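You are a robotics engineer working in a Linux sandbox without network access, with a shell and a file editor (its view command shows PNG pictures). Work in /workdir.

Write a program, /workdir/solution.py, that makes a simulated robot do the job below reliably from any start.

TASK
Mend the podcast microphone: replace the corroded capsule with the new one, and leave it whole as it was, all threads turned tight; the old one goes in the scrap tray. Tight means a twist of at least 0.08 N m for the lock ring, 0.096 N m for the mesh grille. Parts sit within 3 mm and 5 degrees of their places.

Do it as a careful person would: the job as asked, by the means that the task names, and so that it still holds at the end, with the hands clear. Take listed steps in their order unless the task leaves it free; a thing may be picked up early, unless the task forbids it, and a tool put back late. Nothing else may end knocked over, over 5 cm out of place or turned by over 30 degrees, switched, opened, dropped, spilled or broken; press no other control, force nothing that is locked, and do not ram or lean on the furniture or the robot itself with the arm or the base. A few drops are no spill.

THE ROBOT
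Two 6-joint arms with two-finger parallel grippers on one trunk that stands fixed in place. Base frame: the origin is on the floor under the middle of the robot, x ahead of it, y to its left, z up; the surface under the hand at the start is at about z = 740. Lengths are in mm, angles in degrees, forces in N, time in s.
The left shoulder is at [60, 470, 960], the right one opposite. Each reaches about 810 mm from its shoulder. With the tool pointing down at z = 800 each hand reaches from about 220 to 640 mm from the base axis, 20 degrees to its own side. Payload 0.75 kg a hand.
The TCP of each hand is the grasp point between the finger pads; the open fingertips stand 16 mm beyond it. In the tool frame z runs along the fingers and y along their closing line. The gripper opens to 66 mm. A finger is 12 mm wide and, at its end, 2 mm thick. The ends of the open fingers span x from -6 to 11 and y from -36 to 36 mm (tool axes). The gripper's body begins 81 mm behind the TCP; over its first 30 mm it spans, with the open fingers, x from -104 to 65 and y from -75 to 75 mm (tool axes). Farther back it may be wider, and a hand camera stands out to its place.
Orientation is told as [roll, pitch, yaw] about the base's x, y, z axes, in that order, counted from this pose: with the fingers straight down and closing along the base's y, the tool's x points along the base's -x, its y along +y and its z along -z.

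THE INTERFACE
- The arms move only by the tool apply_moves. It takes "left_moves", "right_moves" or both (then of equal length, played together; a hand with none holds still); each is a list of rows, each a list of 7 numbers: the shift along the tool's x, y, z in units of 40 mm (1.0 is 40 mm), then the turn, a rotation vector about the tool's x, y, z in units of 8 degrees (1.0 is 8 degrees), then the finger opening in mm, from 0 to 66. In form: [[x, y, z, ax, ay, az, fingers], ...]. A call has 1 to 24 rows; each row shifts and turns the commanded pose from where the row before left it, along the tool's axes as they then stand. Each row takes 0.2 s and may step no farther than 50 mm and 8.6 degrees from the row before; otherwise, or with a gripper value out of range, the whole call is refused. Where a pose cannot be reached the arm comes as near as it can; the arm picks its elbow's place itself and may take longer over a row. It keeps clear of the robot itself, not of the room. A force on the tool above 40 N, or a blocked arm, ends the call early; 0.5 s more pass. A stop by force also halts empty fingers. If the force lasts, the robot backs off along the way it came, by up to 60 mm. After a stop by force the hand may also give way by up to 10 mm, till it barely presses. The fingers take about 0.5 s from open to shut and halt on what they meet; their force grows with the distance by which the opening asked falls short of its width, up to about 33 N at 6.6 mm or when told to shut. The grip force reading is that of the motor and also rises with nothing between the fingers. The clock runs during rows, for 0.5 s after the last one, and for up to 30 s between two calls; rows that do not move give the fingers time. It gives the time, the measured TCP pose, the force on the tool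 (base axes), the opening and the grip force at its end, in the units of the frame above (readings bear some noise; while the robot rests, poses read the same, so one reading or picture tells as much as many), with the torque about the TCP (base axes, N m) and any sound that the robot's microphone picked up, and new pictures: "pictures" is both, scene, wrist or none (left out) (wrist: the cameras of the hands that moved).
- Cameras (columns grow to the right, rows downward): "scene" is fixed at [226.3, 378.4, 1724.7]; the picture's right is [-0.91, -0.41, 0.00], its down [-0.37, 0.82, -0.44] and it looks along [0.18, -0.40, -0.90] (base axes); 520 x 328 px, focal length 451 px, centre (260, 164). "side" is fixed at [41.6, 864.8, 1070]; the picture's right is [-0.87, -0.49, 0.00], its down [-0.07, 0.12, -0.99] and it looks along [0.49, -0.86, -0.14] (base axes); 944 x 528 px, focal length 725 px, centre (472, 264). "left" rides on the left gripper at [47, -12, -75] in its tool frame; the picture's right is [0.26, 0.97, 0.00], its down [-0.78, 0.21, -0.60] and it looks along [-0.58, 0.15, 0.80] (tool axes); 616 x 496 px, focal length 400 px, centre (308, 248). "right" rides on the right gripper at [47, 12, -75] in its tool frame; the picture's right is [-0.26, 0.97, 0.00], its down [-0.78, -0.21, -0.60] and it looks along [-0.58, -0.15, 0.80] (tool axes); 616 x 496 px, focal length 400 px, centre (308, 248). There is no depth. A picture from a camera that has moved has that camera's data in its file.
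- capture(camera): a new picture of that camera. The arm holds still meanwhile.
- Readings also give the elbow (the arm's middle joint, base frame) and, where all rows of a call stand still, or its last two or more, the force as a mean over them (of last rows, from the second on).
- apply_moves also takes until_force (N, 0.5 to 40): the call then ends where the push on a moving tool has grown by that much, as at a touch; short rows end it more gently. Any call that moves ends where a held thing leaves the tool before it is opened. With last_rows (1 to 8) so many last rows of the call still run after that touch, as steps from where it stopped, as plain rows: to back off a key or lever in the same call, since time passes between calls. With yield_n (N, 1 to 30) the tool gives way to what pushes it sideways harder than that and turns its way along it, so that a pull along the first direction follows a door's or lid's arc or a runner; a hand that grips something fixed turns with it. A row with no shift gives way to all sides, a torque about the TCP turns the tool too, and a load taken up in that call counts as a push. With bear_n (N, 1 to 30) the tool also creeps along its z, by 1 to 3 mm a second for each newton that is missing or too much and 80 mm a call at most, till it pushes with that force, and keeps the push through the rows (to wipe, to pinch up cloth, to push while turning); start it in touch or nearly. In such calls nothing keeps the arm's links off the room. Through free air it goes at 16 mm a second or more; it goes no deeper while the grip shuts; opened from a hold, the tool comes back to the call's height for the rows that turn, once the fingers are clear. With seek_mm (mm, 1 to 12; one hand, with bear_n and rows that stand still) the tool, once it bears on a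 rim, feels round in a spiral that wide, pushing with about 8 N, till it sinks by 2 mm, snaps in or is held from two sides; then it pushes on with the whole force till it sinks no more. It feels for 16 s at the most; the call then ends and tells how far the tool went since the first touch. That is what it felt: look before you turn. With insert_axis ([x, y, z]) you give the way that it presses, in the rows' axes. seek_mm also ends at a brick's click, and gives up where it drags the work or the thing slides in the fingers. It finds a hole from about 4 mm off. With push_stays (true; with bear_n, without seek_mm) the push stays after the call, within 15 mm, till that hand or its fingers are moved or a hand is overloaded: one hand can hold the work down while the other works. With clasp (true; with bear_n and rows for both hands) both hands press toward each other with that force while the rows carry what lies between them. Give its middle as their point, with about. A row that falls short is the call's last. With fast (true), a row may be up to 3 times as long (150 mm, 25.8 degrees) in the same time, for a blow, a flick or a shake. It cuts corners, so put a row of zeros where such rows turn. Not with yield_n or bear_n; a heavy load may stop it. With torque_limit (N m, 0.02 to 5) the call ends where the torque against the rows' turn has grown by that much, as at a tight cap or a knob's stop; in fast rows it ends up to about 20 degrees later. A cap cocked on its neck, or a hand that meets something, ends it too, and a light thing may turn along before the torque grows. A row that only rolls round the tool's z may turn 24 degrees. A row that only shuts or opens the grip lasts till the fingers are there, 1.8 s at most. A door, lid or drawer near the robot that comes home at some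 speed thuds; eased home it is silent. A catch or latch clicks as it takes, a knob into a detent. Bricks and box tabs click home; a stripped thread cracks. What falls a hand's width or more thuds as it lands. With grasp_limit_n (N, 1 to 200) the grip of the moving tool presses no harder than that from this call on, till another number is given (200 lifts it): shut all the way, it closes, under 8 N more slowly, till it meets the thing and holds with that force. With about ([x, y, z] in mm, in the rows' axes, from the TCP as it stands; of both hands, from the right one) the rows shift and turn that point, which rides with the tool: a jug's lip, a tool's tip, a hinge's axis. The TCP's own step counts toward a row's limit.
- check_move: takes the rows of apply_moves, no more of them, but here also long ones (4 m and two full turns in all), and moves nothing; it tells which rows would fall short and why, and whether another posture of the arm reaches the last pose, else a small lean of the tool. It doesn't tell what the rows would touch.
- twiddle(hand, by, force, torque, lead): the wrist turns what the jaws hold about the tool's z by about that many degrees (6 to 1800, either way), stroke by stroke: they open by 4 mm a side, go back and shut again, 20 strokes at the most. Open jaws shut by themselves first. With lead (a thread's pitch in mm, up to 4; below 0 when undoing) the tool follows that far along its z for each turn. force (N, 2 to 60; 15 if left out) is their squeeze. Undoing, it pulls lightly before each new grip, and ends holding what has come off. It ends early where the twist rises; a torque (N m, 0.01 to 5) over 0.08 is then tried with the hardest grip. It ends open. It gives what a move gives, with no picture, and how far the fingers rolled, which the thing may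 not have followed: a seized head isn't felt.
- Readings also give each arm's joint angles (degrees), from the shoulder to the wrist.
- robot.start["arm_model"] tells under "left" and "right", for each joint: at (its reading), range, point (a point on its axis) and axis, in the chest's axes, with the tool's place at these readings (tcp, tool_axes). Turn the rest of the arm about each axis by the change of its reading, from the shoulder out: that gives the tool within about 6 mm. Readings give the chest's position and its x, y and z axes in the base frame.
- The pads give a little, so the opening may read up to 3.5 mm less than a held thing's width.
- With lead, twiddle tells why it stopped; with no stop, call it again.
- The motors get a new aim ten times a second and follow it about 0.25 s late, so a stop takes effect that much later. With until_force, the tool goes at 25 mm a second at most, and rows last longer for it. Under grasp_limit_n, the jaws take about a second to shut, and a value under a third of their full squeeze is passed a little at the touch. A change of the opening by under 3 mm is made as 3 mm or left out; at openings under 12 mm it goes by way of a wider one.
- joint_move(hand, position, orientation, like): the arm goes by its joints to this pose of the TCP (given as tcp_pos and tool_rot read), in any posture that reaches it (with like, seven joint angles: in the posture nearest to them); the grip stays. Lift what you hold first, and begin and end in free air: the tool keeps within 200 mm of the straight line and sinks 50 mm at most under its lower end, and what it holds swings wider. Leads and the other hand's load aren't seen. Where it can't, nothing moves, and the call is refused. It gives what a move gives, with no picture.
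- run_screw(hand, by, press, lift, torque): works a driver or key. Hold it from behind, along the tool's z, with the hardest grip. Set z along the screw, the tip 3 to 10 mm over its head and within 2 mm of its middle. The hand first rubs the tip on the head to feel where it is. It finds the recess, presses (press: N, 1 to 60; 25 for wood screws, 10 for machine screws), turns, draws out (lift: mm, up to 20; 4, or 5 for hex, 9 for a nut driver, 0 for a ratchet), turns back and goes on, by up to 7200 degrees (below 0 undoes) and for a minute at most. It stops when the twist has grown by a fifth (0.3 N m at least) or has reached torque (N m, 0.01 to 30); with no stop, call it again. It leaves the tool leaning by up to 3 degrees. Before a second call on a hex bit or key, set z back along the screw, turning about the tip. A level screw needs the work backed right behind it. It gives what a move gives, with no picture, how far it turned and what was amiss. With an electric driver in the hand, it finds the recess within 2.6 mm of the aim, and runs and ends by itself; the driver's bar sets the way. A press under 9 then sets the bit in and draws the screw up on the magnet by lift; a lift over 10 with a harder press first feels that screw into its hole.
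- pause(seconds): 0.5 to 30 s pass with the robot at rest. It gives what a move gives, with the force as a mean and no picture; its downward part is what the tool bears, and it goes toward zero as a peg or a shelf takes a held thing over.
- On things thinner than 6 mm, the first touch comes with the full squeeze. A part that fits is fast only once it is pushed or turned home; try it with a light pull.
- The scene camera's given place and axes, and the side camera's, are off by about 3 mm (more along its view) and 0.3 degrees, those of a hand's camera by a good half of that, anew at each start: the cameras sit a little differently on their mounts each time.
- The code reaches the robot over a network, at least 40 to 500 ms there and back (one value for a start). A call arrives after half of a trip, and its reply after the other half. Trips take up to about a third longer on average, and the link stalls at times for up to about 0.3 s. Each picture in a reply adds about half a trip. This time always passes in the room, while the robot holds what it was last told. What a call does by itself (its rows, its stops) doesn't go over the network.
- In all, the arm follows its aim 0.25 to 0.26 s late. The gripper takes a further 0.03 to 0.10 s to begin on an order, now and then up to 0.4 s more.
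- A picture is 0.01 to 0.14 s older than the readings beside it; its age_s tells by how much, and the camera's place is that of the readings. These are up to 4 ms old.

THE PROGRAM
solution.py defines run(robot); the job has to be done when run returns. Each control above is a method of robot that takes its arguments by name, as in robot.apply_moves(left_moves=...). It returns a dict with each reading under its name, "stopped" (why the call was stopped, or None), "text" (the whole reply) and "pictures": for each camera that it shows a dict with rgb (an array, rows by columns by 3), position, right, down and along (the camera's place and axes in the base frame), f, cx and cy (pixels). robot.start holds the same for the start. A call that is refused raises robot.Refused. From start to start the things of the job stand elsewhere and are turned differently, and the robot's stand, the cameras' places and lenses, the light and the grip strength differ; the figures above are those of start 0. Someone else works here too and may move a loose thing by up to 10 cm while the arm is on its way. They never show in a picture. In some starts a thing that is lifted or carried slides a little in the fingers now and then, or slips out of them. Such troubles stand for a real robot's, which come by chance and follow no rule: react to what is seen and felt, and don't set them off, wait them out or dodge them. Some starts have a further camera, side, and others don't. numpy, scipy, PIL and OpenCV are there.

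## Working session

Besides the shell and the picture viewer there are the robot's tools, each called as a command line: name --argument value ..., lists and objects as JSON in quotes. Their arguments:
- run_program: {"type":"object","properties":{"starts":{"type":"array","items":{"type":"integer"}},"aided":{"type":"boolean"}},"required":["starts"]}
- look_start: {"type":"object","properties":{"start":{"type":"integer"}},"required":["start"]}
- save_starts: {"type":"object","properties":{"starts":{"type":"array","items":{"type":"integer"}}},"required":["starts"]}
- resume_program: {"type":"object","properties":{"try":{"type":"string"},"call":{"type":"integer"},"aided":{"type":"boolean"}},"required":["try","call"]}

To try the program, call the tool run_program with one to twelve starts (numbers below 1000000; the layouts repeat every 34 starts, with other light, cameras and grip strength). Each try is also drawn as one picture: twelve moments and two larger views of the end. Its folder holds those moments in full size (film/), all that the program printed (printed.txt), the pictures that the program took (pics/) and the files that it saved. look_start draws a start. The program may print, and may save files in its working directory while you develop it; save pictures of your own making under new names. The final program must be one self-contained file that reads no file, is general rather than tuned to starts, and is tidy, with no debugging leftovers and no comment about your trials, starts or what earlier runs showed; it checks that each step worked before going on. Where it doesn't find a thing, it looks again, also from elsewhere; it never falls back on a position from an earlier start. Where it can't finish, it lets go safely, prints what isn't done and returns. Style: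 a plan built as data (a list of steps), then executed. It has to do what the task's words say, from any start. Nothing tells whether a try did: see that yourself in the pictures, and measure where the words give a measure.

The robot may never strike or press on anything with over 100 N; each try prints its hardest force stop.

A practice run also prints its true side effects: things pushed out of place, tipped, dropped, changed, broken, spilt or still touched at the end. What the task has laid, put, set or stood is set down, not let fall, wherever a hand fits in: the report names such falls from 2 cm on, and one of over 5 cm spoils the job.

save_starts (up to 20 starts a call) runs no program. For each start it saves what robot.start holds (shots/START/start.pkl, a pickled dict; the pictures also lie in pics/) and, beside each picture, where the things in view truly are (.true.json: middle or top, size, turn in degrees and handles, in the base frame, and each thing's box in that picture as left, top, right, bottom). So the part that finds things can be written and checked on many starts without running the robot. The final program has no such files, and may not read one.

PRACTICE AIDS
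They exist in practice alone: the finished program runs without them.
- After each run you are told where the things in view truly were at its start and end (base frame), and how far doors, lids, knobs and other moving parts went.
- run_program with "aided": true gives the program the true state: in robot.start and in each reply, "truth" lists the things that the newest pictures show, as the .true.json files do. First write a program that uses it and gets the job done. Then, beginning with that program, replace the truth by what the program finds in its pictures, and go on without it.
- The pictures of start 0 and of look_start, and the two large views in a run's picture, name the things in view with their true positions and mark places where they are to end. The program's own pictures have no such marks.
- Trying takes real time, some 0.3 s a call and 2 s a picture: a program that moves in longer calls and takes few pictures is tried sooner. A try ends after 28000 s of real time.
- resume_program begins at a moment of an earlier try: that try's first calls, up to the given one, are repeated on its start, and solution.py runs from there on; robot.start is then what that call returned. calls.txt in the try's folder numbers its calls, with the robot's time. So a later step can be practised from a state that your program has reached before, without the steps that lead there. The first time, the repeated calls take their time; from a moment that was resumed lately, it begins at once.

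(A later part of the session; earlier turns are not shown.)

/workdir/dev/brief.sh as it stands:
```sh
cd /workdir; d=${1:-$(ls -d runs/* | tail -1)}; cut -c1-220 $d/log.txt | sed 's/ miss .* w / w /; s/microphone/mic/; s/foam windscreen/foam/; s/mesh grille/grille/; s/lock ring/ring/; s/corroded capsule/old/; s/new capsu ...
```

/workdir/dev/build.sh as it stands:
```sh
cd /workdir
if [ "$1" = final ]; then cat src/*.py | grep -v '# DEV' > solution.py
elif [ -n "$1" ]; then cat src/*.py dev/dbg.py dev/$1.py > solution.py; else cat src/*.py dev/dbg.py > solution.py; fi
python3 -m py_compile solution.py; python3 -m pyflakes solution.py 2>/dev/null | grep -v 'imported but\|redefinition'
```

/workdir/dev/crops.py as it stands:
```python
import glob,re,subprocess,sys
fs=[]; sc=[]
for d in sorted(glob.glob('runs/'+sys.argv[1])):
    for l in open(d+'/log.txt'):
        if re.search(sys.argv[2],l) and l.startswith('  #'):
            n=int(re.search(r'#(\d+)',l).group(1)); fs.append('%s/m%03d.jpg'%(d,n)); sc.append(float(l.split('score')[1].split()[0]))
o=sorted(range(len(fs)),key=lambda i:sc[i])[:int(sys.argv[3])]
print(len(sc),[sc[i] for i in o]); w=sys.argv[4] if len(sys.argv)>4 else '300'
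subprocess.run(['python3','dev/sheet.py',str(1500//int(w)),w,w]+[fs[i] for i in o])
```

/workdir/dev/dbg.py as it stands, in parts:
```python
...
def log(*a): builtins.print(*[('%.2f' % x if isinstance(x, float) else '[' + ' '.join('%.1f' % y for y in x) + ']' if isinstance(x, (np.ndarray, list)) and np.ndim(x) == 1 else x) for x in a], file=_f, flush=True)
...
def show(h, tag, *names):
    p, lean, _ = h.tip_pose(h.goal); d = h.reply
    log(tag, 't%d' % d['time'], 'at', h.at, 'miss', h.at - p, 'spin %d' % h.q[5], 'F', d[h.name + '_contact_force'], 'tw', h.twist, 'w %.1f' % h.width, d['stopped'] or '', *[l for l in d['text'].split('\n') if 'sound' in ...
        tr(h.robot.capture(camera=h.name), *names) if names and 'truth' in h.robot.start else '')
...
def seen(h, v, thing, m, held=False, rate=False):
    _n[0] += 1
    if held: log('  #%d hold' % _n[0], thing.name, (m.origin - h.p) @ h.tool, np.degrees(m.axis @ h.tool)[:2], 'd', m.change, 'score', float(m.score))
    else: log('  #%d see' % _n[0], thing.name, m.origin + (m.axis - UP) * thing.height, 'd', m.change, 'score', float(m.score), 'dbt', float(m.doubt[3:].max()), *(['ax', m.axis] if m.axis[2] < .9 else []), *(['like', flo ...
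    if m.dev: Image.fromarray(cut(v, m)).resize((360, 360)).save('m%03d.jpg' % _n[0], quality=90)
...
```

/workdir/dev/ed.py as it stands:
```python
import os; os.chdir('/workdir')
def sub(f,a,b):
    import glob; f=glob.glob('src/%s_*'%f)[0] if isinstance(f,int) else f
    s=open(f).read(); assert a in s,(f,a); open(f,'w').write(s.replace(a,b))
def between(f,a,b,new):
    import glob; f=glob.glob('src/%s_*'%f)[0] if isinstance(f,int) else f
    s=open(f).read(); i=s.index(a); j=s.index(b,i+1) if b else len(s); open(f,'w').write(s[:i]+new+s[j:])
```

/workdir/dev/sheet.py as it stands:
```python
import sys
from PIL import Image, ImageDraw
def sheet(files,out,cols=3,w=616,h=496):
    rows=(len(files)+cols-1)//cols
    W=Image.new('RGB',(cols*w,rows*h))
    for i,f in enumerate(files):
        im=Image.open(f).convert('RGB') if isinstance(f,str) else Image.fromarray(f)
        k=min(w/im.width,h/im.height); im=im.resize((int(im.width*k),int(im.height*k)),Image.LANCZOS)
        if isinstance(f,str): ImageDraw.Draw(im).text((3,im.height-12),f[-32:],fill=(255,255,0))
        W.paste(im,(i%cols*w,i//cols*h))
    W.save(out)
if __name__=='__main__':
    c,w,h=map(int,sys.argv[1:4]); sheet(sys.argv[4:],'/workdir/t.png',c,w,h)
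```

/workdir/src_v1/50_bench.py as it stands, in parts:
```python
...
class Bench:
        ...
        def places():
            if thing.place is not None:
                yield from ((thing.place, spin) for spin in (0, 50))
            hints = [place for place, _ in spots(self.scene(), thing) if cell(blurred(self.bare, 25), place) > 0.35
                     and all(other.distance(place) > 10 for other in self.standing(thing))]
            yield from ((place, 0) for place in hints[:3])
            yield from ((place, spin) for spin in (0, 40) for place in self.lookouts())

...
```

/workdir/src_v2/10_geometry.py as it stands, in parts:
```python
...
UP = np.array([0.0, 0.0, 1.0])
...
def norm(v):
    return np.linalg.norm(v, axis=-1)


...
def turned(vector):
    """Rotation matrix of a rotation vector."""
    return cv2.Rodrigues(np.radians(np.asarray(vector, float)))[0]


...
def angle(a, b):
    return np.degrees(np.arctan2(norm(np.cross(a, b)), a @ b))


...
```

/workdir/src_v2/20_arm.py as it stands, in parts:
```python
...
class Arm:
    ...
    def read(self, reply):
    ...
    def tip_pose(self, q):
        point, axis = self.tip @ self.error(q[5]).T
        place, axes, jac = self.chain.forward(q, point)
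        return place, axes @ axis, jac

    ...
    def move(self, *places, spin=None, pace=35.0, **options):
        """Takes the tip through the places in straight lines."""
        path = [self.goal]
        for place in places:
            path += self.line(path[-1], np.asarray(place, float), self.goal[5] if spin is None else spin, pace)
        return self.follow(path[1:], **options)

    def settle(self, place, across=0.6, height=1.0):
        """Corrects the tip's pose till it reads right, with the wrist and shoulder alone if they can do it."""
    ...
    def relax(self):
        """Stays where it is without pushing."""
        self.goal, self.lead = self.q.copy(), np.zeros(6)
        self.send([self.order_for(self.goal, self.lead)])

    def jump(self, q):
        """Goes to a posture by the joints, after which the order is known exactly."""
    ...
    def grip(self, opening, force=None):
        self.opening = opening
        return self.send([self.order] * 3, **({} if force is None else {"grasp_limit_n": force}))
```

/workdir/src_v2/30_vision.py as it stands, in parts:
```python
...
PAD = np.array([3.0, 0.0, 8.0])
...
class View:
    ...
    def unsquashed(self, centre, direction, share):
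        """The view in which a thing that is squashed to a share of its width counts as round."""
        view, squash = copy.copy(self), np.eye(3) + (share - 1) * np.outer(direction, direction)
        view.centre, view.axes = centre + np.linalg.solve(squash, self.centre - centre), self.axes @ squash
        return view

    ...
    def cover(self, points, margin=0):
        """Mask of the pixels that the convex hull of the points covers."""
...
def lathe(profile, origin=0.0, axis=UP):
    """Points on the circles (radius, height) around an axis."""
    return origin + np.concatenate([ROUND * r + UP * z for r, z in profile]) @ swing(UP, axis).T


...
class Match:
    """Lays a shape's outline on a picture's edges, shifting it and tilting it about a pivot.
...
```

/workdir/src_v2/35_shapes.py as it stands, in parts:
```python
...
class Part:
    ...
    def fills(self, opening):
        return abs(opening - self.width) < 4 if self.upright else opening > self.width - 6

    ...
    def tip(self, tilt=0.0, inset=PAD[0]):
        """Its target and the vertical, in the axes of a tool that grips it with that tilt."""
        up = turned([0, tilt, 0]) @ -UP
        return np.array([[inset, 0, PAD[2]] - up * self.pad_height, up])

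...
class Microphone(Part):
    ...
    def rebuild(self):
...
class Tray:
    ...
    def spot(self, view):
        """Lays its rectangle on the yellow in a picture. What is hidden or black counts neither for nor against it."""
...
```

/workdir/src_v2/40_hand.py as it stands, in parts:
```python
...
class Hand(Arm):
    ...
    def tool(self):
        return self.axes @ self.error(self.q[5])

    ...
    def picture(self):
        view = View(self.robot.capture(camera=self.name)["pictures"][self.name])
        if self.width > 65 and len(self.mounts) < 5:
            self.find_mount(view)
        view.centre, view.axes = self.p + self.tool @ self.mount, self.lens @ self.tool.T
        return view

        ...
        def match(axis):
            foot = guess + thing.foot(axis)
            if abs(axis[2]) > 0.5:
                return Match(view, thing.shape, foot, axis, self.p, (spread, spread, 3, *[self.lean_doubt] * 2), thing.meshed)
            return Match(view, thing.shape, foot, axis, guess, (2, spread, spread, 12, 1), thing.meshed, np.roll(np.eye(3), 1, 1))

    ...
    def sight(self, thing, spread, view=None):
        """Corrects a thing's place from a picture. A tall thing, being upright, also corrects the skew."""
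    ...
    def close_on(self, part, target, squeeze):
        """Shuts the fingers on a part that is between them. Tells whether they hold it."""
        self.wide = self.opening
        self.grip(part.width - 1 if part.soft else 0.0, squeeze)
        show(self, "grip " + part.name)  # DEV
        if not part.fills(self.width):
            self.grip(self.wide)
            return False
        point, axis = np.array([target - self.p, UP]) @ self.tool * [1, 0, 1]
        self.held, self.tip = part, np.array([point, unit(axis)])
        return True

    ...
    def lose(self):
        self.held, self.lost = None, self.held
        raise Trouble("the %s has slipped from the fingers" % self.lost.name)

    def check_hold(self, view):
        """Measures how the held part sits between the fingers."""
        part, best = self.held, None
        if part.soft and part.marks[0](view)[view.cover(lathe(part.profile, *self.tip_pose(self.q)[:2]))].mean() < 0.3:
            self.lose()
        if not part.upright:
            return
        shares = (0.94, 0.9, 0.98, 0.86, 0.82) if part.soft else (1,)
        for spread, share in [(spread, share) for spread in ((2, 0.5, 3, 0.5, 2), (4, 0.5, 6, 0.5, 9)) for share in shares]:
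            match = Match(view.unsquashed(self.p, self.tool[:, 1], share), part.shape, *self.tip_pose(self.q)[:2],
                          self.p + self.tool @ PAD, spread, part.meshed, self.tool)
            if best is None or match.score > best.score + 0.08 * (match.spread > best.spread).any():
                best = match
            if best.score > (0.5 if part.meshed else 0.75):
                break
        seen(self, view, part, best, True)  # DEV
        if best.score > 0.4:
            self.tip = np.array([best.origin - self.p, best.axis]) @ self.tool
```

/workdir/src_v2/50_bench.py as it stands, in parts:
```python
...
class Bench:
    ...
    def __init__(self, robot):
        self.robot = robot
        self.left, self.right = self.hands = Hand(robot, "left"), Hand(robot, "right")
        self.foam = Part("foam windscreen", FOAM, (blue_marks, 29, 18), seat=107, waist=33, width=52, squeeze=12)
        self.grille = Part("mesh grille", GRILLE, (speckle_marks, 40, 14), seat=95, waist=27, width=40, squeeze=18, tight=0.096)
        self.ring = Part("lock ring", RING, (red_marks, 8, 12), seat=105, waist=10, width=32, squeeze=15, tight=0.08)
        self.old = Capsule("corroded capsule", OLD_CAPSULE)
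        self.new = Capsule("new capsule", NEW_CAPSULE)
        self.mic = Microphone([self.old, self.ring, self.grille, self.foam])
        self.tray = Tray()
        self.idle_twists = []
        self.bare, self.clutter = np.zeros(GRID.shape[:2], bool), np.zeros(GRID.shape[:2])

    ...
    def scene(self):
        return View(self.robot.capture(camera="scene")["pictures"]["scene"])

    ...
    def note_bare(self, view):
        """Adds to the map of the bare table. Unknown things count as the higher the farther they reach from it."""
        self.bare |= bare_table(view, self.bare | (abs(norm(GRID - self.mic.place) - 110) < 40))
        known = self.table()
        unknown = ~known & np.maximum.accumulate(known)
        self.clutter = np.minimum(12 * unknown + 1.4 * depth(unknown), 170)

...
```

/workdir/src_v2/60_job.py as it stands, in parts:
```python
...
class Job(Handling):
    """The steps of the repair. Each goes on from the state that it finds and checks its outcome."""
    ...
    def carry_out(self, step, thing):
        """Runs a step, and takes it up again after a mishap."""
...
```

```bash
cd /workdir && cat > dev/pb.py <<'EOF'
def begin(robot,on,skew,mount,mic_at,**places):
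    B=Job(robot); L=B.left; L.skew=turned(skew); L.lean_doubt=.7; L.mounts=[np.array(mount)]*5; L.mount=L.mounts[0]; L.opening=min(66,round(L.width)); L.jump(L.q); B.right.jump(B.right.q); B.right.parked=True
    mic=B.mic; mic.parts=[getattr(B,n) for n in on]; mic.rebuild(); mic.place=np.array(mic_at,float)
    for n,p in places.items(): getattr(B,n).place=np.r_[p,739.5]
    B.tray.spot(B.scene()); B.note_bare(B.scene()); B.idle_twists=[.08]; return B,L,mic
EOF
(cat dev/pb.py; cat <<'EOF'
def run(robot):
    B,L,mic=begin(robot,['new','ring','grille'],[-2,-.8,6.2],[46.4,-12,-77.2],[461.5,92.9,739.8],foam=[318,28.6],tray=[478,-144])
    f=B.foam; L.tip=f.tip(0)
    for w,F in ((47,12),(44,12),(40,12),(0,2),(0,4)):
        L.opening=66.; L.sight(f,3); L.settle(f.place,.9,1.3)
        L.grip(w,F); show(L,'grip %d %d gf %.1f'%(w,F,L.reply['left_grip_force']),'foam')
        L.grip(w); show(L,' again gf %.1f'%L.reply['left_grip_force'])
        L.move(f.place+UP*25,pace=8); show(L,' up','foam'); v=L.picture()
        ms=[(Match(v.unsquashed(L.p,L.tool[:,1],s),f.shape,*L.tip_pose(L.q)[:2],L.p,(2,.5,3,.5,2),False,L.tool),s) for s in np.arange(.6,1.01,.04)]
        log([m.score*100 for m,s in ms]); m,s=max(ms,key=lambda x:x[0].score); seen(L,v,f,m,True); log('share',float(s))
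        L.move(f.place,pace=4); L.relax(); L.grip(66); show(L,' down','foam')
EOF
) > dev/p10.py; sh dev/build.sh p10
```

```text
(no output)
```

resume_program --try "036_start10" --call 583 --aided true

```text
start 10: the program ran to its end; ended at 1026 s after 64 calls; force stops 0; side effects: none; picture: runs/037_start10/film.png
truly, at the start (base frame, mm): podcast microphone middle [458.0, 79.0, 796.0], turned -16.0 degrees; new capsule middle [295.0, -168.0, 755.0], turned 24.0 degrees; foam windscreen middle [458.0, 79.0, 876.0], turned -16.0 degrees; mesh grille middle [458.0, 79.0, 864.0], turned -16.0 degrees; scrap tray top [478.0, -144.0, 744.0], turned 71.0 degrees; capsule holder middle [362.0, -140.0, 746.0], turned 90.0 degrees; scrap tray middle [478.0, -144.0, 753.0], turned 71.0 degrees; black keycap middle [362.0, 356.0, 745.0], turned -84.0 degrees; orange keycap middle [422.0, 356.0, 745.0], turned -99.0 degrees; purple keycap middle [362.0, 408.0, 745.0], turned -92.0 degrees; blue keycap middle [422.0, 408.0, 745.0], turned -84.0 degrees
truly, at the end (base frame, mm): podcast microphone middle [460.0, 91.0, 796.0], turned -27.0 degrees; new capsule middle [460.0, 91.0, 859.0], turned 45.0 degrees; foam windscreen middle [311.0, 31.0, 769.0], turned 60.0 degrees; mesh grille middle [460.0, 91.0, 864.0], turned 138.0 degrees; corroded capsule middle [482.0, -153.0, 759.0], turned -69.0 degrees; scrap tray top [479.0, -144.0, 744.0], turned 71.0 degrees; capsule holder middle [362.0, -140.0, 746.0], turned 90.0 degrees; scrap tray middle [479.0, -144.0, 753.0], turned 71.0 degrees; red plug middle [408.0, -565.0, 745.0], turned 90.0 degrees; red plug middle [408.0, -525.0, 745.0], turned 90.0 degrees; black keycap middle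 [362.0, 356.0, 745.0], turned -84.0 degrees; leaflet middle [661.0, 85.0, 873.0], turned -88.0 degrees; orange keycap middle [422.0, 356.0, 745.0], turned -99.0 degrees; red patch lead middle [524.0, -545.0, 742.0]; purple keycap middle [362.0, 408.0, 745.0], turned -92.0 degrees; jog wheel middle [542.0, 350.0, 748.0], turned 90.0 degrees
```

```bash
cd /workdir && sh dev/brief.sh | cut -c1-170; python3 dev/crops.py '037*' hold 5
```

```text
  tray [470.0 -146.0 740.0] [0.0 0.0 72.0] 0.82
  #1 see foam [318.0 28.6 739.0] d [0.2 0.0 -0.5 -0.0 -0.7] score 0.91 dbt 0.20
grip 47 12 gf 16.5 t955 at [318.4 28.9 739.5] w 45.5  T foam 316 25 769 y61 t0
 again gf 2.4 t956 at [318.9 29.0 739.6] w 47.5  
 up t958 at [318.5 28.2 764.8] w 47.5  T foam 316 24 794 y60 t0
[14.1 14.9 18.1 30.6 35.6 39.6 59.7 89.3 64.6 35.9 33.2]
  #2 hold foam [2.1 0.4 40.9] [0.5 -0.4] d [-0.5 0.1 -0.1 -0.4 -0.5] score 0.89
share 0.88
 down t966 at [317.3 29.1 739.4] w 65.5  T foam 314 25 769 y61 t0
  #3 see foam [317.1 29.3 739.3] d [-0.7 0.6 0.3 -0.1 -0.6] score 0.92 dbt 0.19
STOPPED t970 at [316.7 28.7 739.2] w 44.8 stopped in row 3 (left hand): the held thing left the tool; the commanded pose is now the measured one 
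grip 44 12 gf 3.8 t970 at [317.0 28.6 739.3] w 44.7  T foam 314 26 769 y60 t0
 again gf 2.9 t972 at [317.0 28.6 739.3] w 44.5  
 up t974 at [318.2 28.0 764.3] w 44.5  T foam 315 25 794 y60 t0
[14.8 19.7 33.2 31.5 44.0 61.9 88.8 49.7 37.2 29.4 25.3]
  #4 hold foam [3.7 0.6 41.3] [-0.0 -0.5] d [0.7 0.3 0.3 -0.5 0.0] score 0.89
share 0.84
 down t981 at [316.0 29.3 739.1] w 65.6  T foam 314 27 769 y60 t0
  #5 see foam [316.6 30.8 739.5] d [-0.4 1.5 0.3 -0.1 -0.6] score 0.92 dbt 0.18
grip 40 12 gf 5.1 t986 at [316.9 30.7 739.4] w 41.2  T foam 314 27 769 y60 t0
 again gf 4.6 t988 at [316.4 30.7 739.5] w 41.2  
 up t990 at [317.4 30.2 765.6] w 41.2  T foam 315 26 795 y59 t0
[31.0 36.0 36.5 54.6 88.6 62.2 41.5 32.5 26.7 23.4 23.8]
  #6 hold foam [2.6 0.4 40.5] [0.7 -0.4] d [0.1 0.1 -0.5 -0.4 -0.7] score 0.89
share 0.76
 down t997 at [316.3 31.9 739.1] w 66.0  T foam 313 28 769 y60 t0
  #7 see foam [315.9 32.0 739.5] d [-0.5 1.2 -0.1 -0.1 -0.6] score 0.92 dbt 0.19
grip 0 2 gf 1.5 t1000 at [315.7 32.0 738.8] w 50.8  T foam 313 28 769 y60 t0
 again gf 0.9 t1002 at [315.9 32.1 738.8] w 50.6  
 up t1004 at [316.2 31.7 764.2] w 50.6  T foam 313 28 794 y59 t0
[13.2 13.4 14.7 15.8 21.4 31.2 35.1 49.9 75.5 83.5 42.1]
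  #8 hold foam [2.8 0.6 41.0] [-0.1 -0.2] d [-0.3 0.4 0.0 -0.2 0.1] score 0.84
share 0.96
 down t1011 at [315.3 33.1 738.7] w 65.6  T foam 312 29 769 y60 t0
  #9 see foam [314.9 33.6 739.6] d [-0.9 1.5 0.2 -0.1 -0.6] score 0.91 dbt 0.19
grip 0 4 gf 2.2 t1014 at [314.2 32.5 737.9] w 48.5  T foam 311 29 769 y60 t0
 again gf 2.6 t1016 at [314.4 32.5 737.8] w 46.8  
 up t1018 at [314.6 32.7 764.8] w 45.9  T foam 312 30 796 y60 t0
[13.4 17.0 20.6 33.4 36.5 51.2 81.1 72.8 39.0 34.2 28.7]
  #10 hold foam [3.2 0.3 39.0] [1.2 -0.5] d [1.0 -0.0 -2.1 -0.5 -1.2] score 0.81
share 0.84
 down t1025 at [312.8 33.8 740.3] w 65.9  T foam 311 31 769 y60 t0
5 [0.81, 0.84, 0.89, 0.89, 0.89]
```

View /workdir/t.png

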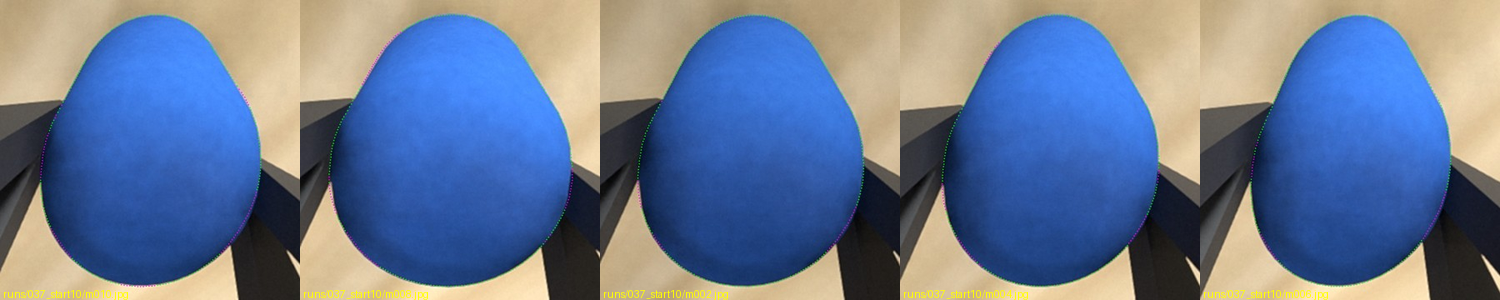

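```bash
cd /workdir && cat > /tmp/e.py <<'EOF'
exec(open('/workdir/dev/ed.py').read())
between(40,'    def check_hold',None,'''    def check_hold(self, view):
        """Measures how the held part sits between the fingers, where it may have slid or swung."""
        part, pad, (foot, axis, _) = self.held, self.p + self.tool @ PAD, self.tip_pose(self.q)
        if part.soft:
            if part.marks[0](view)[view.cover(lathe([(12, 0)], pad, self.tool[:, 2]))].mean() < 0.3:
                self.lose()
            view = view.unsquashed(self.p, self.tool[:, 1], (self.width + 1) / (2 * max(part.profile)[0]))
        if not part.upright:
            return
        best = Match(view, part.shape, foot, axis, pad, (2, 0.5, 3, 0.5, 2), part.meshed, self.tool)
        if best.score < (0.52 if part.meshed else 0.72):
            swings = [turned(self.tool[:, 1] * by) for by in range(-24, 25, 8)]
            slid = max((Match(view, part.shape, pad + turn @ (foot - pad) - UP * drop, turn @ axis, pad,
                              (3, 0.5, 4, 0.5, 4), part.meshed, self.tool) for turn in swings for drop in (0, 8)),
                       key=lambda match: match.score)
            best = slid if slid.score > best.score + 0.08 else best
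        seen(self, view, part, best, True)  # DEV
        if best.score > 0.4:
            if angle(axis, best.axis) > 4 or norm(foot - best.origin) > 4: show(self, "ODD slid %.1f deg %.1f mm" % (angle(axis, best.axis), norm(foot - best.origin)), part.name)  # DEV
            self.tip = np.array([best.origin - self.p, best.axis]) @ self.tool
            if (pad - best.origin) @ best.axis > part.height + 10 - 16 * part.soft:
                self.lose()


''')
sub(35,'return abs(opening - self.width) < 4 if self.upright else opening > self.width - 6','return abs(opening - self.width) < 4 if self.upright and not self.soft else opening > self.width - 6')
sub(50,'waist=33, width=52','waist=33, width=47')
sub(40,'part.width - 1 if part.soft','part.width if part.soft')
EOF
python3 /tmp/e.py
(cat dev/pb.py; cat <<'EOF'
def run(robot):
    B,L,mic=begin(robot,['new','ring','grille'],[-2,-.8,6.2],[46.4,-12,-77.2],[461.5,92.9,739.8],foam=[318,28.6],tray=[478,-144])
    f=B.foam; L.tip=f.tip(0)
    for w in (47,44,47):
        f.width=w; B.carry_out(Job.fit,f); B.carry_out(Job.set_aside,f)
EOF
) > dev/p10.py; sh dev/build.sh p10
```

```text
(no output)
```

resume_program --try "036_start10" --call 583 --aided true

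```text
start 10: the program ran to its end; ended at 1314 s after 259 calls; force stops 0; side effects: none; picture: runs/038_start10/film.png
truly, at the start (base frame, mm): podcast microphone middle [458.0, 79.0, 796.0], turned -16.0 degrees; new capsule middle [295.0, -168.0, 755.0], turned 24.0 degrees; foam windscreen middle [458.0, 79.0, 876.0], turned -16.0 degrees; mesh grille middle [458.0, 79.0, 864.0], turned -16.0 degrees; scrap tray top [478.0, -144.0, 744.0], turned 71.0 degrees; capsule holder middle [362.0, -140.0, 746.0], turned 90.0 degrees; scrap tray middle [478.0, -144.0, 753.0], turned 71.0 degrees; black keycap middle [362.0, 356.0, 745.0], turned -84.0 degrees; orange keycap middle [422.0, 356.0, 745.0], turned -99.0 degrees; purple keycap middle [362.0, 408.0, 745.0], turned -92.0 degrees; blue keycap middle [422.0, 408.0, 745.0], turned -84.0 degrees
truly, at the end (base frame, mm): podcast microphone middle [460.0, 91.0, 796.0], turned -27.0 degrees; foam windscreen middle [461.0, 237.0, 769.0], turned 91.0 degrees; mesh grille middle [460.0, 91.0, 864.0], turned 139.0 degrees; corroded capsule middle [482.0, -153.0, 759.0], turned -69.0 degrees; scrap tray top [479.0, -144.0, 744.0], turned 71.0 degrees; orange keycap middle [422.0, 356.0, 745.0], turned -99.0 degrees; jog wheel middle [542.0, 350.0, 748.0], turned 90.0 degrees; black keycap middle [362.0, 356.0, 745.0], turned -84.0 degrees; green keycap middle [482.0, 408.0, 745.0], turned -90.0 degrees; blue keycap middle [422.0, 408.0, 745.0], turned -84.0 degrees; purple keycap middle [362.0, 408.0, 745.0], turned -92.0 degrees; yellow keycap middle [482.0, 460.0, 745.0], turned -92.0 degrees; white keycap middle [422.0, 460.0, 745.0], turned -99.0 degrees; leaflet middle [661.0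, 85.0, 873.0], turned -88.0 degrees; red keycap middle [362.0, 460.0, 745.0], turned -94.0 degrees; red plug middle [408.0, -565.0, 745.0], turned 90.0 degrees
```

```bash
cd /workdir && sh dev/brief.sh | grep -v ' see \|down -\?[0-9] ' | cut -c1-170 | awk '/^  down/{printf "%s %s %s %s;",$2,$3,$4,$5; next}{print}'
```

```text
  tray [470.0 -146.0 740.0] [0.0 0.0 72.0] 0.82
way foam left 0 cramp 0.00
STOPPED t972 at [318.9 27.0 739.9] w 47.3 stopped in row 3 (left hand): the held thing left the tool; the commanded pose is now the measured one 
grip foam t973 at [319.8 27.2 740.1] w 47.6  
  #3 hold foam [3.8 0.4 41.4] [0.2 -0.4] d [0.1 0.2 -0.3 -0.4 -0.5] score 0.89
  #4 hold foam [4.0 0.5 41.2] [-0.1 -0.5] d [0.0 -0.0 -0.2 -0.1 0.3] score 0.86
159 [-0.2 -0.2 158.6];155 [-0.4 -0.0 154.9];151 [0.0 -0.1 151.7];147 [0.2 -0.3 150.6];143 [1.0 -0.7 147.7];139 [1.5 -0.5 145.9];135 [1.0 -0.1 143.0];CAUGHT t993 at [463.5 92.9 882.8] w 47.9  T foam 461 90 917 y77 t1 | micro 460 91 796 y-27 t0
  #6 hold foam [4.1 0.4 36.2] [-1.2 -0.3] d [-0.6 0.0 -5.0 0.2 1.1] score 0.81
ODD slid 1.2 deg 5.0 mm t996 at [464.2 92.0 891.2] w 47.6  T foam 462 89 925 y77 t1
144 [0.4 0.1 147.5];140 [0.9 -0.5 145.5];136 [1.3 -0.9 145.2];CAUGHT t1002 at [463.9 92.4 885.5] w 47.9  T foam 462 90 916 y77 t3 | micro 460 91 796 y-27 t0
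  #8 hold foam [4.9 0.3 34.1] [-3.6 -0.1] d [-0.3 0.0 -2.1 0.1 2.4] score 0.80
147 [-0.0 -1.3 149.2];143 [0.6 -0.6 147.5];139 [1.4 -0.7 146.0];135 [1.3 -0.7 145.7];CAUGHT t1016 at [464.2 92.5 885.8] w 48.3  T foam 463 89 916 y77 t3 | micro 460 91 796 y-27 t0
  #10 hold foam [5.9 0.4 32.4] [-6.6 -0.1] d [-0.4 0.1 -1.6 0.0 3.0] score 0.81
147 [-0.0 -0.2 147.4];143 [0.2 -0.3 145.3];139 [0.6 -0.3 142.7];135 [0.5 -0.3 139.4];131 [0.7 -0.2 135.8];127 [-0.1 0.1 128.3];123 [0.2 0.0 127.2];119 [0.7 -0.7 123.3];115 [0.8 -1.0 119.9];111 [0.9 -0.9 116.9];107 [1.4 -1.4 112.7];103 [1.6 -1.5 112.4];CAUGHT t1037 at [462.9 93.9 852.8] w 53.5  T foam 459 93 896 y77 t6 | micro 460 91 796 y-27 t0
  #12 hold foam [3.7 0.1 18.0] [-1.4 0.3] d [0.0 -0.1 -14.5 0.4 -5.3] score 0.79
ODD slid 5.3 deg 14.5 mm t1040 at [461.8 94.4 859.0] w 53.5  T foam 459 93 901 y77 t5
114 [0.2 0.4 116.9];110 [0.1 0.4 111.1];106 [0.1 0.1 108.1];102 [0.4 -0.1 106.1];98 [0.9 -0.4 105.9];put on t1056 at [461.9 93.3 847.1] w 66.0  T foam 460 90 876 y77 t0 | micro 460 91 796 y-27 t0
rise -0.01
way foam left 0 cramp 0.00
grip foam t1068 at [462.2 93.4 847.3] w 53.6  
lift stays 1.00 comes 0.43 t1071 at [462.3 93.0 862.6] w 53.6  T micro 460 91 796 y-27 t0 | foam 461 90 892 y76 t0
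  #18 hold foam [2.3 0.2 40.2] [1.1 -0.3] d [-0.0 0.1 -1.2 -0.3 -0.6] score 0.87
set down t1090 at [393.4 218.1 740.8] w 65.6  T foam 391 215 769 y96 t0 | micro 460 91 796 y-27 t0
way foam left 0 cramp 0.00
grip foam t1104 at [392.6 217.9 740.7] w 42.7  
STOPPED t1104 at [391.6 218.2 740.1] w 45.2 stopped in row 1 (left hand): the held thing left the tool; the commanded pose is now the measured one 
  #22 hold foam [3.4 0.4 41.7] [0.0 -0.2] d [-0.4 0.3 0.1 -0.2 -0.3] score 0.87
  #23 hold foam [3.4 0.4 41.7] [0.1 -0.3] d [0.0 -0.0 -0.0 -0.1 -0.0] score 0.87
  #24 hold foam [3.7 0.4 41.5] [-0.2 -0.4] d [0.1 -0.0 -0.2 -0.1 0.3] score 0.85
159 [-0.3 -1.4 162.2];155 [-0.4 -0.1 157.2];151 [-0.6 0.4 150.9];147 [0.3 0.0 146.2];143 [-0.2 0.5 141.0];139 [-0.3 0.6 137.0];135 [-0.1 0.4 133.7];131 [0.5 0.2 129.1];127 [0.5 0.2 125.8];123 [0.3 0.1 123.7];119 [-0.2 -0.1 118.8];115 [-0.1 -0.1 115.4];111 [-0.3 0.3 111.8];107 [-0.2 0.6 107.5];103 [-0.1 0.5 107.1];99 [0.1 0.4 107.0];put on t1150 at [462.4 93.4 847.1] w 66.0  T foam 461 90 876 y77 t0 | micro 460 91 796 y-27 t0
rise 0.02
way foam left 0 cramp 0.00
grip foam t1165 at [462.7 93.2 848.8] w 53.6  
lift stays 1.00 comes 0.42 t1168 at [462.4 92.7 862.1] w 53.6  T micro 460 91 796 y-27 t0 | foam 461 90 891 y77 t0
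  #30 hold foam [2.8 0.2 42.1] [1.2 -0.1] d [0.1 0.1 -0.7 -0.1 -0.5] score 0.83
set down t1186 at [400.1 224.4 740.4] w 65.6  T foam 399 221 769 y85 t0 | micro 460 91 796 y-27 t0
way foam left 0 cramp 0.00
grip foam t1200 at [399.6 225.3 741.1] w 47.3  
STOPPED t1201 at [401.4 222.8 745.1] w 46.8 stopped in row 1 (left hand): the held thing left the tool; the commanded pose is now the measured one 
  #34 hold foam [2.7 0.2 41.0] [0.8 -0.0] d [0.1 0.2 -1.1 -0.0 -0.3] score 0.87
  #35 hold foam [2.7 0.2 41.0] [0.8 0.0] d [0.0 0.0 -0.0 0.0 -0.0] score 0.87
  #36 hold foam [3.0 0.2 40.9] [0.5 -0.0] d [0.0 0.0 -0.1 -0.0 0.3] score 0.85
159 [2.3 -0.5 160.6];155 [0.3 1.2 155.0];151 [-0.4 0.7 148.4];147 [-0.4 0.6 147.7];143 [0.2 -0.4 145.0];139 [0.2 -0.3 142.1];135 [0.4 -0.7 141.2];131 [1.4 -1.1 139.7];CAUGHT t1234 at [464.2 91.7 879.4] w 47.0  T foam 461 89 917 y77 t4 | micro 460 91 796 y-27 t0
  #38 hold foam [5.2 0.4 32.4] [-3.3 0.1] d [0.1 0.2 -8.4 0.1 3.8] score 0.77
ODD slid 3.8 deg 8.8 mm t1236 at [463.3 93.5 889.0] w 46.8  T foam 461 91 926 y77 t4
141 [-0.0 0.4 139.7];137 [-0.2 0.5 136.5];133 [0.4 0.1 132.0];129 [0.0 0.1 126.5];125 [0.1 0.4 123.1];121 [-0.1 0.4 121.2];117 [-0.1 0.4 116.9];113 [-0.2 0.6 114.7];109 [0.2 0.5 113.5];105 [0.4 0.6 112.7];CAUGHT t1257 at [462.9 93.6 852.6] w 53.4  T foam 461 90 887 y77 t4 | micro 460 91 797 y-27 t0
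  #40 hold foam [6.1 0.1 27.1] [-5.3 -0.0] d [0.0 -0.3 -5.2 -0.1 2.0] score 0.79
ODD slid 2.0 deg 5.4 mm t1260 at [462.5 93.6 858.7] w 53.4  T foam 461 90 893 y77 t3
114 [-0.8 0.9 115.2];110 [-1.0 1.0 110.9];106 [-0.6 0.7 107.6];102 [0.3 0.1 107.5];98 [1.3 -0.7 107.3];put on t1272 at [462.8 93.6 848.7] w 66.0  T foam 460 91 876 y77 t0 | micro 460 91 796 y-27 t0
rise -0.03
way foam left 0 cramp 0.00
grip foam t1292 at [462.3 93.5 844.5] w 53.6  
lift stays 1.00 comes 0.41 t1295 at [462.8 93.4 860.4] w 53.6  T micro 460 91 796 y-27 t0 | foam 461 91 889 y77 t0
  #46 hold foam [2.9 0.2 38.2] [0.6 -0.2] d [0.9 0.1 -0.3 -0.2 -0.6] score 0.84
set down t1313 at [462.2 239.3 740.4] w 65.6  T foam 461 237 769 y91 t0 | micro 460 91 796 y-27 t0
```

```bash
cd /workdir && cat > /tmp/e.py <<'EOF'
exec(open('/workdir/dev/ed.py').read())
sub(50,'waist=33, width=47','waist=33, width=50')
EOF
python3 /tmp/e.py
(cat dev/pb.py; cat <<'EOF'
def run(robot):
    B,L,mic=begin(robot,['new','ring','grille'],[-2,-.8,6.2],[46.4,-12,-77.2],[461.5,92.9,739.8],foam=[318,28.6],tray=[478,-144])
    f=B.foam; L.tip=f.tip(0); g=L.grip
    for mode in (1,2,1,2,0,0):
        log('MODE',mode)
        def grip(w,F=None):
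            if w==50 and mode and f not in mic.parts:
                g(0,2); show(L,'soft gf %.1f'%L.reply['left_grip_force'])
                if mode==1: g(L.width-.5,12)
            else: g(w,F)
        L.grip=grip
        B.carry_out(Job.fit,f); B.carry_out(Job.set_aside,f)
EOF
) > dev/p10.py; sh dev/build.sh p10
```

```text
(no output)
```

resume_program --try "036_start10" --call 583 --aided true

```text
start 10: the program ran to its end; ended at 1679 s after 493 calls; force stops 0; side effects: none; picture: runs/039_start10/film.png
truly, at the start (base frame, mm): podcast microphone middle [458.0, 79.0, 796.0], turned -16.0 degrees; new capsule middle [295.0, -168.0, 755.0], turned 24.0 degrees; foam windscreen middle [458.0, 79.0, 876.0], turned -16.0 degrees; mesh grille middle [458.0, 79.0, 864.0], turned -16.0 degrees; scrap tray top [478.0, -144.0, 744.0], turned 71.0 degrees; capsule holder middle [362.0, -140.0, 746.0], turned 90.0 degrees; scrap tray middle [478.0, -144.0, 753.0], turned 71.0 degrees; black keycap middle [362.0, 356.0, 745.0], turned -84.0 degrees; orange keycap middle [422.0, 356.0, 745.0], turned -99.0 degrees; purple keycap middle [362.0, 408.0, 745.0], turned -92.0 degrees; blue keycap middle [422.0, 408.0, 745.0], turned -84.0 degrees
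truly, at the end (base frame, mm): podcast microphone middle [460.0, 91.0, 796.0], turned -27.0 degrees; foam windscreen middle [449.0, 234.0, 769.0], turned 91.0 degrees; mesh grille middle [460.0, 91.0, 864.0], turned 139.0 degrees; corroded capsule middle [482.0, -153.0, 759.0], turned -69.0 degrees; scrap tray top [479.0, -144.0, 744.0], turned 71.0 degrees; orange keycap middle [422.0, 356.0, 745.0], turned -99.0 degrees; jog wheel middle [542.0, 350.0, 748.0], turned 90.0 degrees; black keycap middle [362.0, 356.0, 745.0], turned -84.0 degrees; blue keycap middle [422.0, 408.0, 745.0], turned -84.0 degrees; green keycap middle [482.0, 408.0, 745.0], turned -90.0 degrees; purple keycap middle [362.0, 408.0, 745.0], turned -92.0 degrees; white keycap middle [422.0, 460.0, 745.0], turned -99.0 degrees; yellow keycap middle [482.0, 460.0, 745.0], turned -92.0 degrees; red keycap middle [362.0, 460.0, 745.0], turned -94.0 degrees; leaflet middle [661.0, 85.0, 873.0], turned -88.0 degrees; red plug middle [408.0, -565.0, 745.0], turned 90.0 degrees
Trying again, because the foam windscreen has slipped from the fingers.
Trying again, because the foam windscreen has slipped from the fingers.
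```

```bash
cd /workdir && sh dev/brief.sh | grep -v ' see \|down -\?[0-9] \|^way\|^lift\|^set down\|hold' | cut -c1-130 | awk '/^  down/{printf "%d ",$5-$2; next}{print}'
```

```text
  tray [470.0 -146.0 740.0] [0.0 0.0 72.0] 0.82
MODE 1
soft gf 1.0 t964 at [319.5 27.7 740.2] w 49.7  
grip foam t970 at [318.5 27.0 740.8] w 49.8  
0 2 -2 -1 -1 -2 1 0 -2 -2 0 -1 0 0 4 8 put on t1005 at [463.1 92.7 847.4] w 66.0  T foam 461 90 876 y77 t0 | micro 460 91 796 y-27 t0
rise 0.02
grip foam t1016 at [461.9 93.9 846.7] w 53.4  
MODE 2
soft gf 0.3 t1056 at [472.2 237.6 741.3] w 49.6  
grip foam t1056 at [472.2 237.6 741.3] w 49.6  
-3 0 1 2 5 7 CAUGHT t1076 at [462.1 93.7 886.4] w 47.9  T foam 460 92 917 y77 t1 | micro 460 91 796 y-27 t0
1 3 4 6 10 CAUGHT t1089 at [463.5 92.5 882.1] w 48.0  T foam 461 90 916 y77 t2 | micro 460 91 796 y-27 t0
ODD slid 2.3 deg 5.7 mm t1092 at [463.0 93.8 889.4] w 47.6  T foam 462 90 924 y77 t2
-1 0 2 -3 0 0 0 -1 -1 0 0 0 3 put on t1116 at [462.9 92.3 839.5] w 65.8  T foam 460 91 876 y77 t0 | micro 460 91 796 y-27 t0
rise -0.06
grip foam t1136 at [461.8 93.0 845.9] w 53.6  
MODE 1
soft gf 6.4 t1177 at [450.7 235.7 741.4] w 49.2  
grip foam t1179 at [450.9 235.3 741.6] w 44.4  
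ODD slid 16.6 deg 25.0 mm t1181 at [453.2 232.9 768.1] w 48.5  T foam 450 231 769 y89 t0
RETRY the foam has slipped from the fingers
SLIPPED t1181 at [439.2 241.8 749.3] w 48.5  T micro 460 91 796 y-27 t0 | foam 450 231 769 y89 t0
FELL [449.7 230.4 737.8] [0.0 0.0 1.0] T foam 450 231 769 y89 t0
soft gf 4.7 t1208 at [451.3 234.1 740.3] w 49.0  
grip foam t1210 at [451.4 234.0 740.4] w 49.0  
ODD slid 0.2 deg 8.2 mm t1213 at [452.7 231.4 767.5] w 49.0  T foam 450 230 788 y89 t1
RETRY the foam has slipped from the fingers
SLIPPED t1219 at [459.9 90.5 912.3] w 48.5  T micro 460 91 796 y-27 t0 | foam 449 232 769 y89 t0
FELL [448.5 231.0 737.5] [0.0 0.0 1.0] T foam 449 232 769 y89 t0
soft gf 7.0 t1250 at [449.6 235.2 741.1] w 50.5  
grip foam t1252 at [449.7 235.1 741.3] w 50.4  
0 1 3 5 3 5 7 CAUGHT t1276 at [461.1 94.0 882.5] w 50.8  T foam 459 92 913 y77 t3 | micro 460 91 796 y-27 t0
4 6 8 CAUGHT t1297 at [461.9 92.7 884.2] w 50.6  T foam 460 90 914 y77 t1 | micro 460 91 796 y-27 t0
-1 -1 0 3 4 5 9 CAUGHT t1323 at [462.6 93.2 871.5] w 51.3  T foam 460 91 912 y77 t1 | micro 460 91 796 y-27 t0
ODD slid 2.6 deg 11.5 mm t1326 at [461.9 92.8 883.9] w 50.3  T foam 459 91 924 y77 t3
7 10 CAUGHT t1343 at [462.7 93.4 879.1] w 51.3  T foam 460 92 912 y77 t2 | micro 460 91 796 y-27 t0
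ODD slid 1.3 deg 4.2 mm t1346 at [461.1 93.9 885.9] w 50.6  T foam 459 92 919 y77 t1
STOPPED t1354 at [459.6 93.7 885.6] w 50.4 stopped in row 5 (left hand): the held thing left the tool; the commanded pose is now t
ODD slid 0.5 deg 5.6 mm t1355 at [458.7 94.3 884.4] w 50.3  T foam 457 91 919 y77 t1
0 1 1 0 0 0 2 4 5 5 4 7 put on t1381 at [461.0 94.0 845.2] w 65.5  T foam 459 91 876 y77 t0 | micro 460 91 796 y-27 t0
rise -0.04
grip foam t1393 at [460.7 94.7 844.1] w 53.5  
MODE 2
soft gf 0.6 t1429 at [404.4 228.1 740.8] w 50.7  
grip foam t1429 at [404.4 228.1 740.8] w 50.7  
1 0 -3 -1 0 2 0 1 -1 0 0 0 -2 -2 0 0 put on t1467 at [460.8 93.8 836.5] w 65.8  T foam 459 91 876 y77 t0 | micro 460 91 796 y-27 t0
rise 0.01
grip foam t1491 at [460.6 94.3 847.5] w 53.4  
ODD slid 0.6 deg 4.5 mm t1504 at [489.1 237.9 775.6] w 53.4  T foam 490 234 800 y92 t2
MODE 0
STOPPED t1525 at [488.5 235.0 741.3] w 49.2 stopped in row 3 (left hand): the held thing left the tool; the commanded pose is now 
grip foam t1526 at [489.3 234.5 741.1] w 48.8  
-2 -4 -3 0 1 -1 0 1 2 3 4 5 6 4 1 3 put on t1560 at [461.8 92.4 841.8] w 65.5  T foam 459 92 876 y76 t0 | micro 460 91 796 y-27 t0
rise 0.01
grip foam t1573 at [461.9 94.2 848.2] w 53.6  
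MODE 0
STOPPED t1606 at [409.1 230.3 741.3] w 49.7 stopped in row 3 (left hand): the held thing left the tool; the commanded pose is now 
grip foam t1607 at [408.5 231.2 741.7] w 49.6  
-1 -2 0 -1 2 -3 -1 0 0 -2 0 -1 -1 0 2 6 put on t1642 at [462.9 93.0 843.6] w 65.5  T foam 460 91 876 y77 t0 | micro 460 91 796 y-27 t0
rise 0.01
grip foam t1656 at [461.9 94.2 848.5] w 53.6  
```

```bash
cd /workdir && ls && ls src dev && wc -l src/*.py && cat dev/build.sh
```

```text
__pycache__
camerr.py
dev
dump.py
old
pics
runs
sheet0.png
sheet1.png
sheet2.png
shots
solution.py
src
src_v1
src_v2
start0
t.png
t2.png
dev:
a1.py
a2.py
a3.py
a4.py
a5.py
a6.py
a7.py
a8.py
a9.py
b1.py
b2.py
b3.py
b4.py
b5.py
b6.py
brief.sh
build.sh
bundle.py
c1.py
c2.py
c3.py
c4.py
c5.py
c6.py
crop.py
crops.py
dbg.py
e1.py
e2.py
e3.py
e4.py
e5.py
e6.py
e7.py
ed.py
ex.py
last.sh
lib0.py
off.py
p1.py
p10.py
p2.py
p3.py
p4.py
p5.py
p6.py
p7.py
p8.py
p9.py
pb.py
plot.py
sheet.py
sum.sh
util.py
vis0.py

src:
10_geometry.py
20_arm.py
30_vision.py
33_marks.py
35_shapes.py
40_hand.py
50_bench.py
60_job.py
   63 src/10_geometry.py
  226 src/20_arm.py
  230 src/30_vision.py
   80 src/33_marks.py
  200 src/35_shapes.py
  139 src/40_hand.py
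  256 src/50_bench.py
  416 src/60_job.py
 1610 total
cd /workdir
if [ "$1" = final ]; then cat src/*.py | grep -v '# DEV' > solution.py
elif [ -n "$1" ]; then cat src/*.py dev/dbg.py dev/$1.py > solution.py; else cat src/*.py dev/dbg.py > solution.py; fi
python3 -m py_compile solution.py; python3 -m pyflakes solution.py 2>/dev/null | grep -v 'imported but\|redefinition'
```

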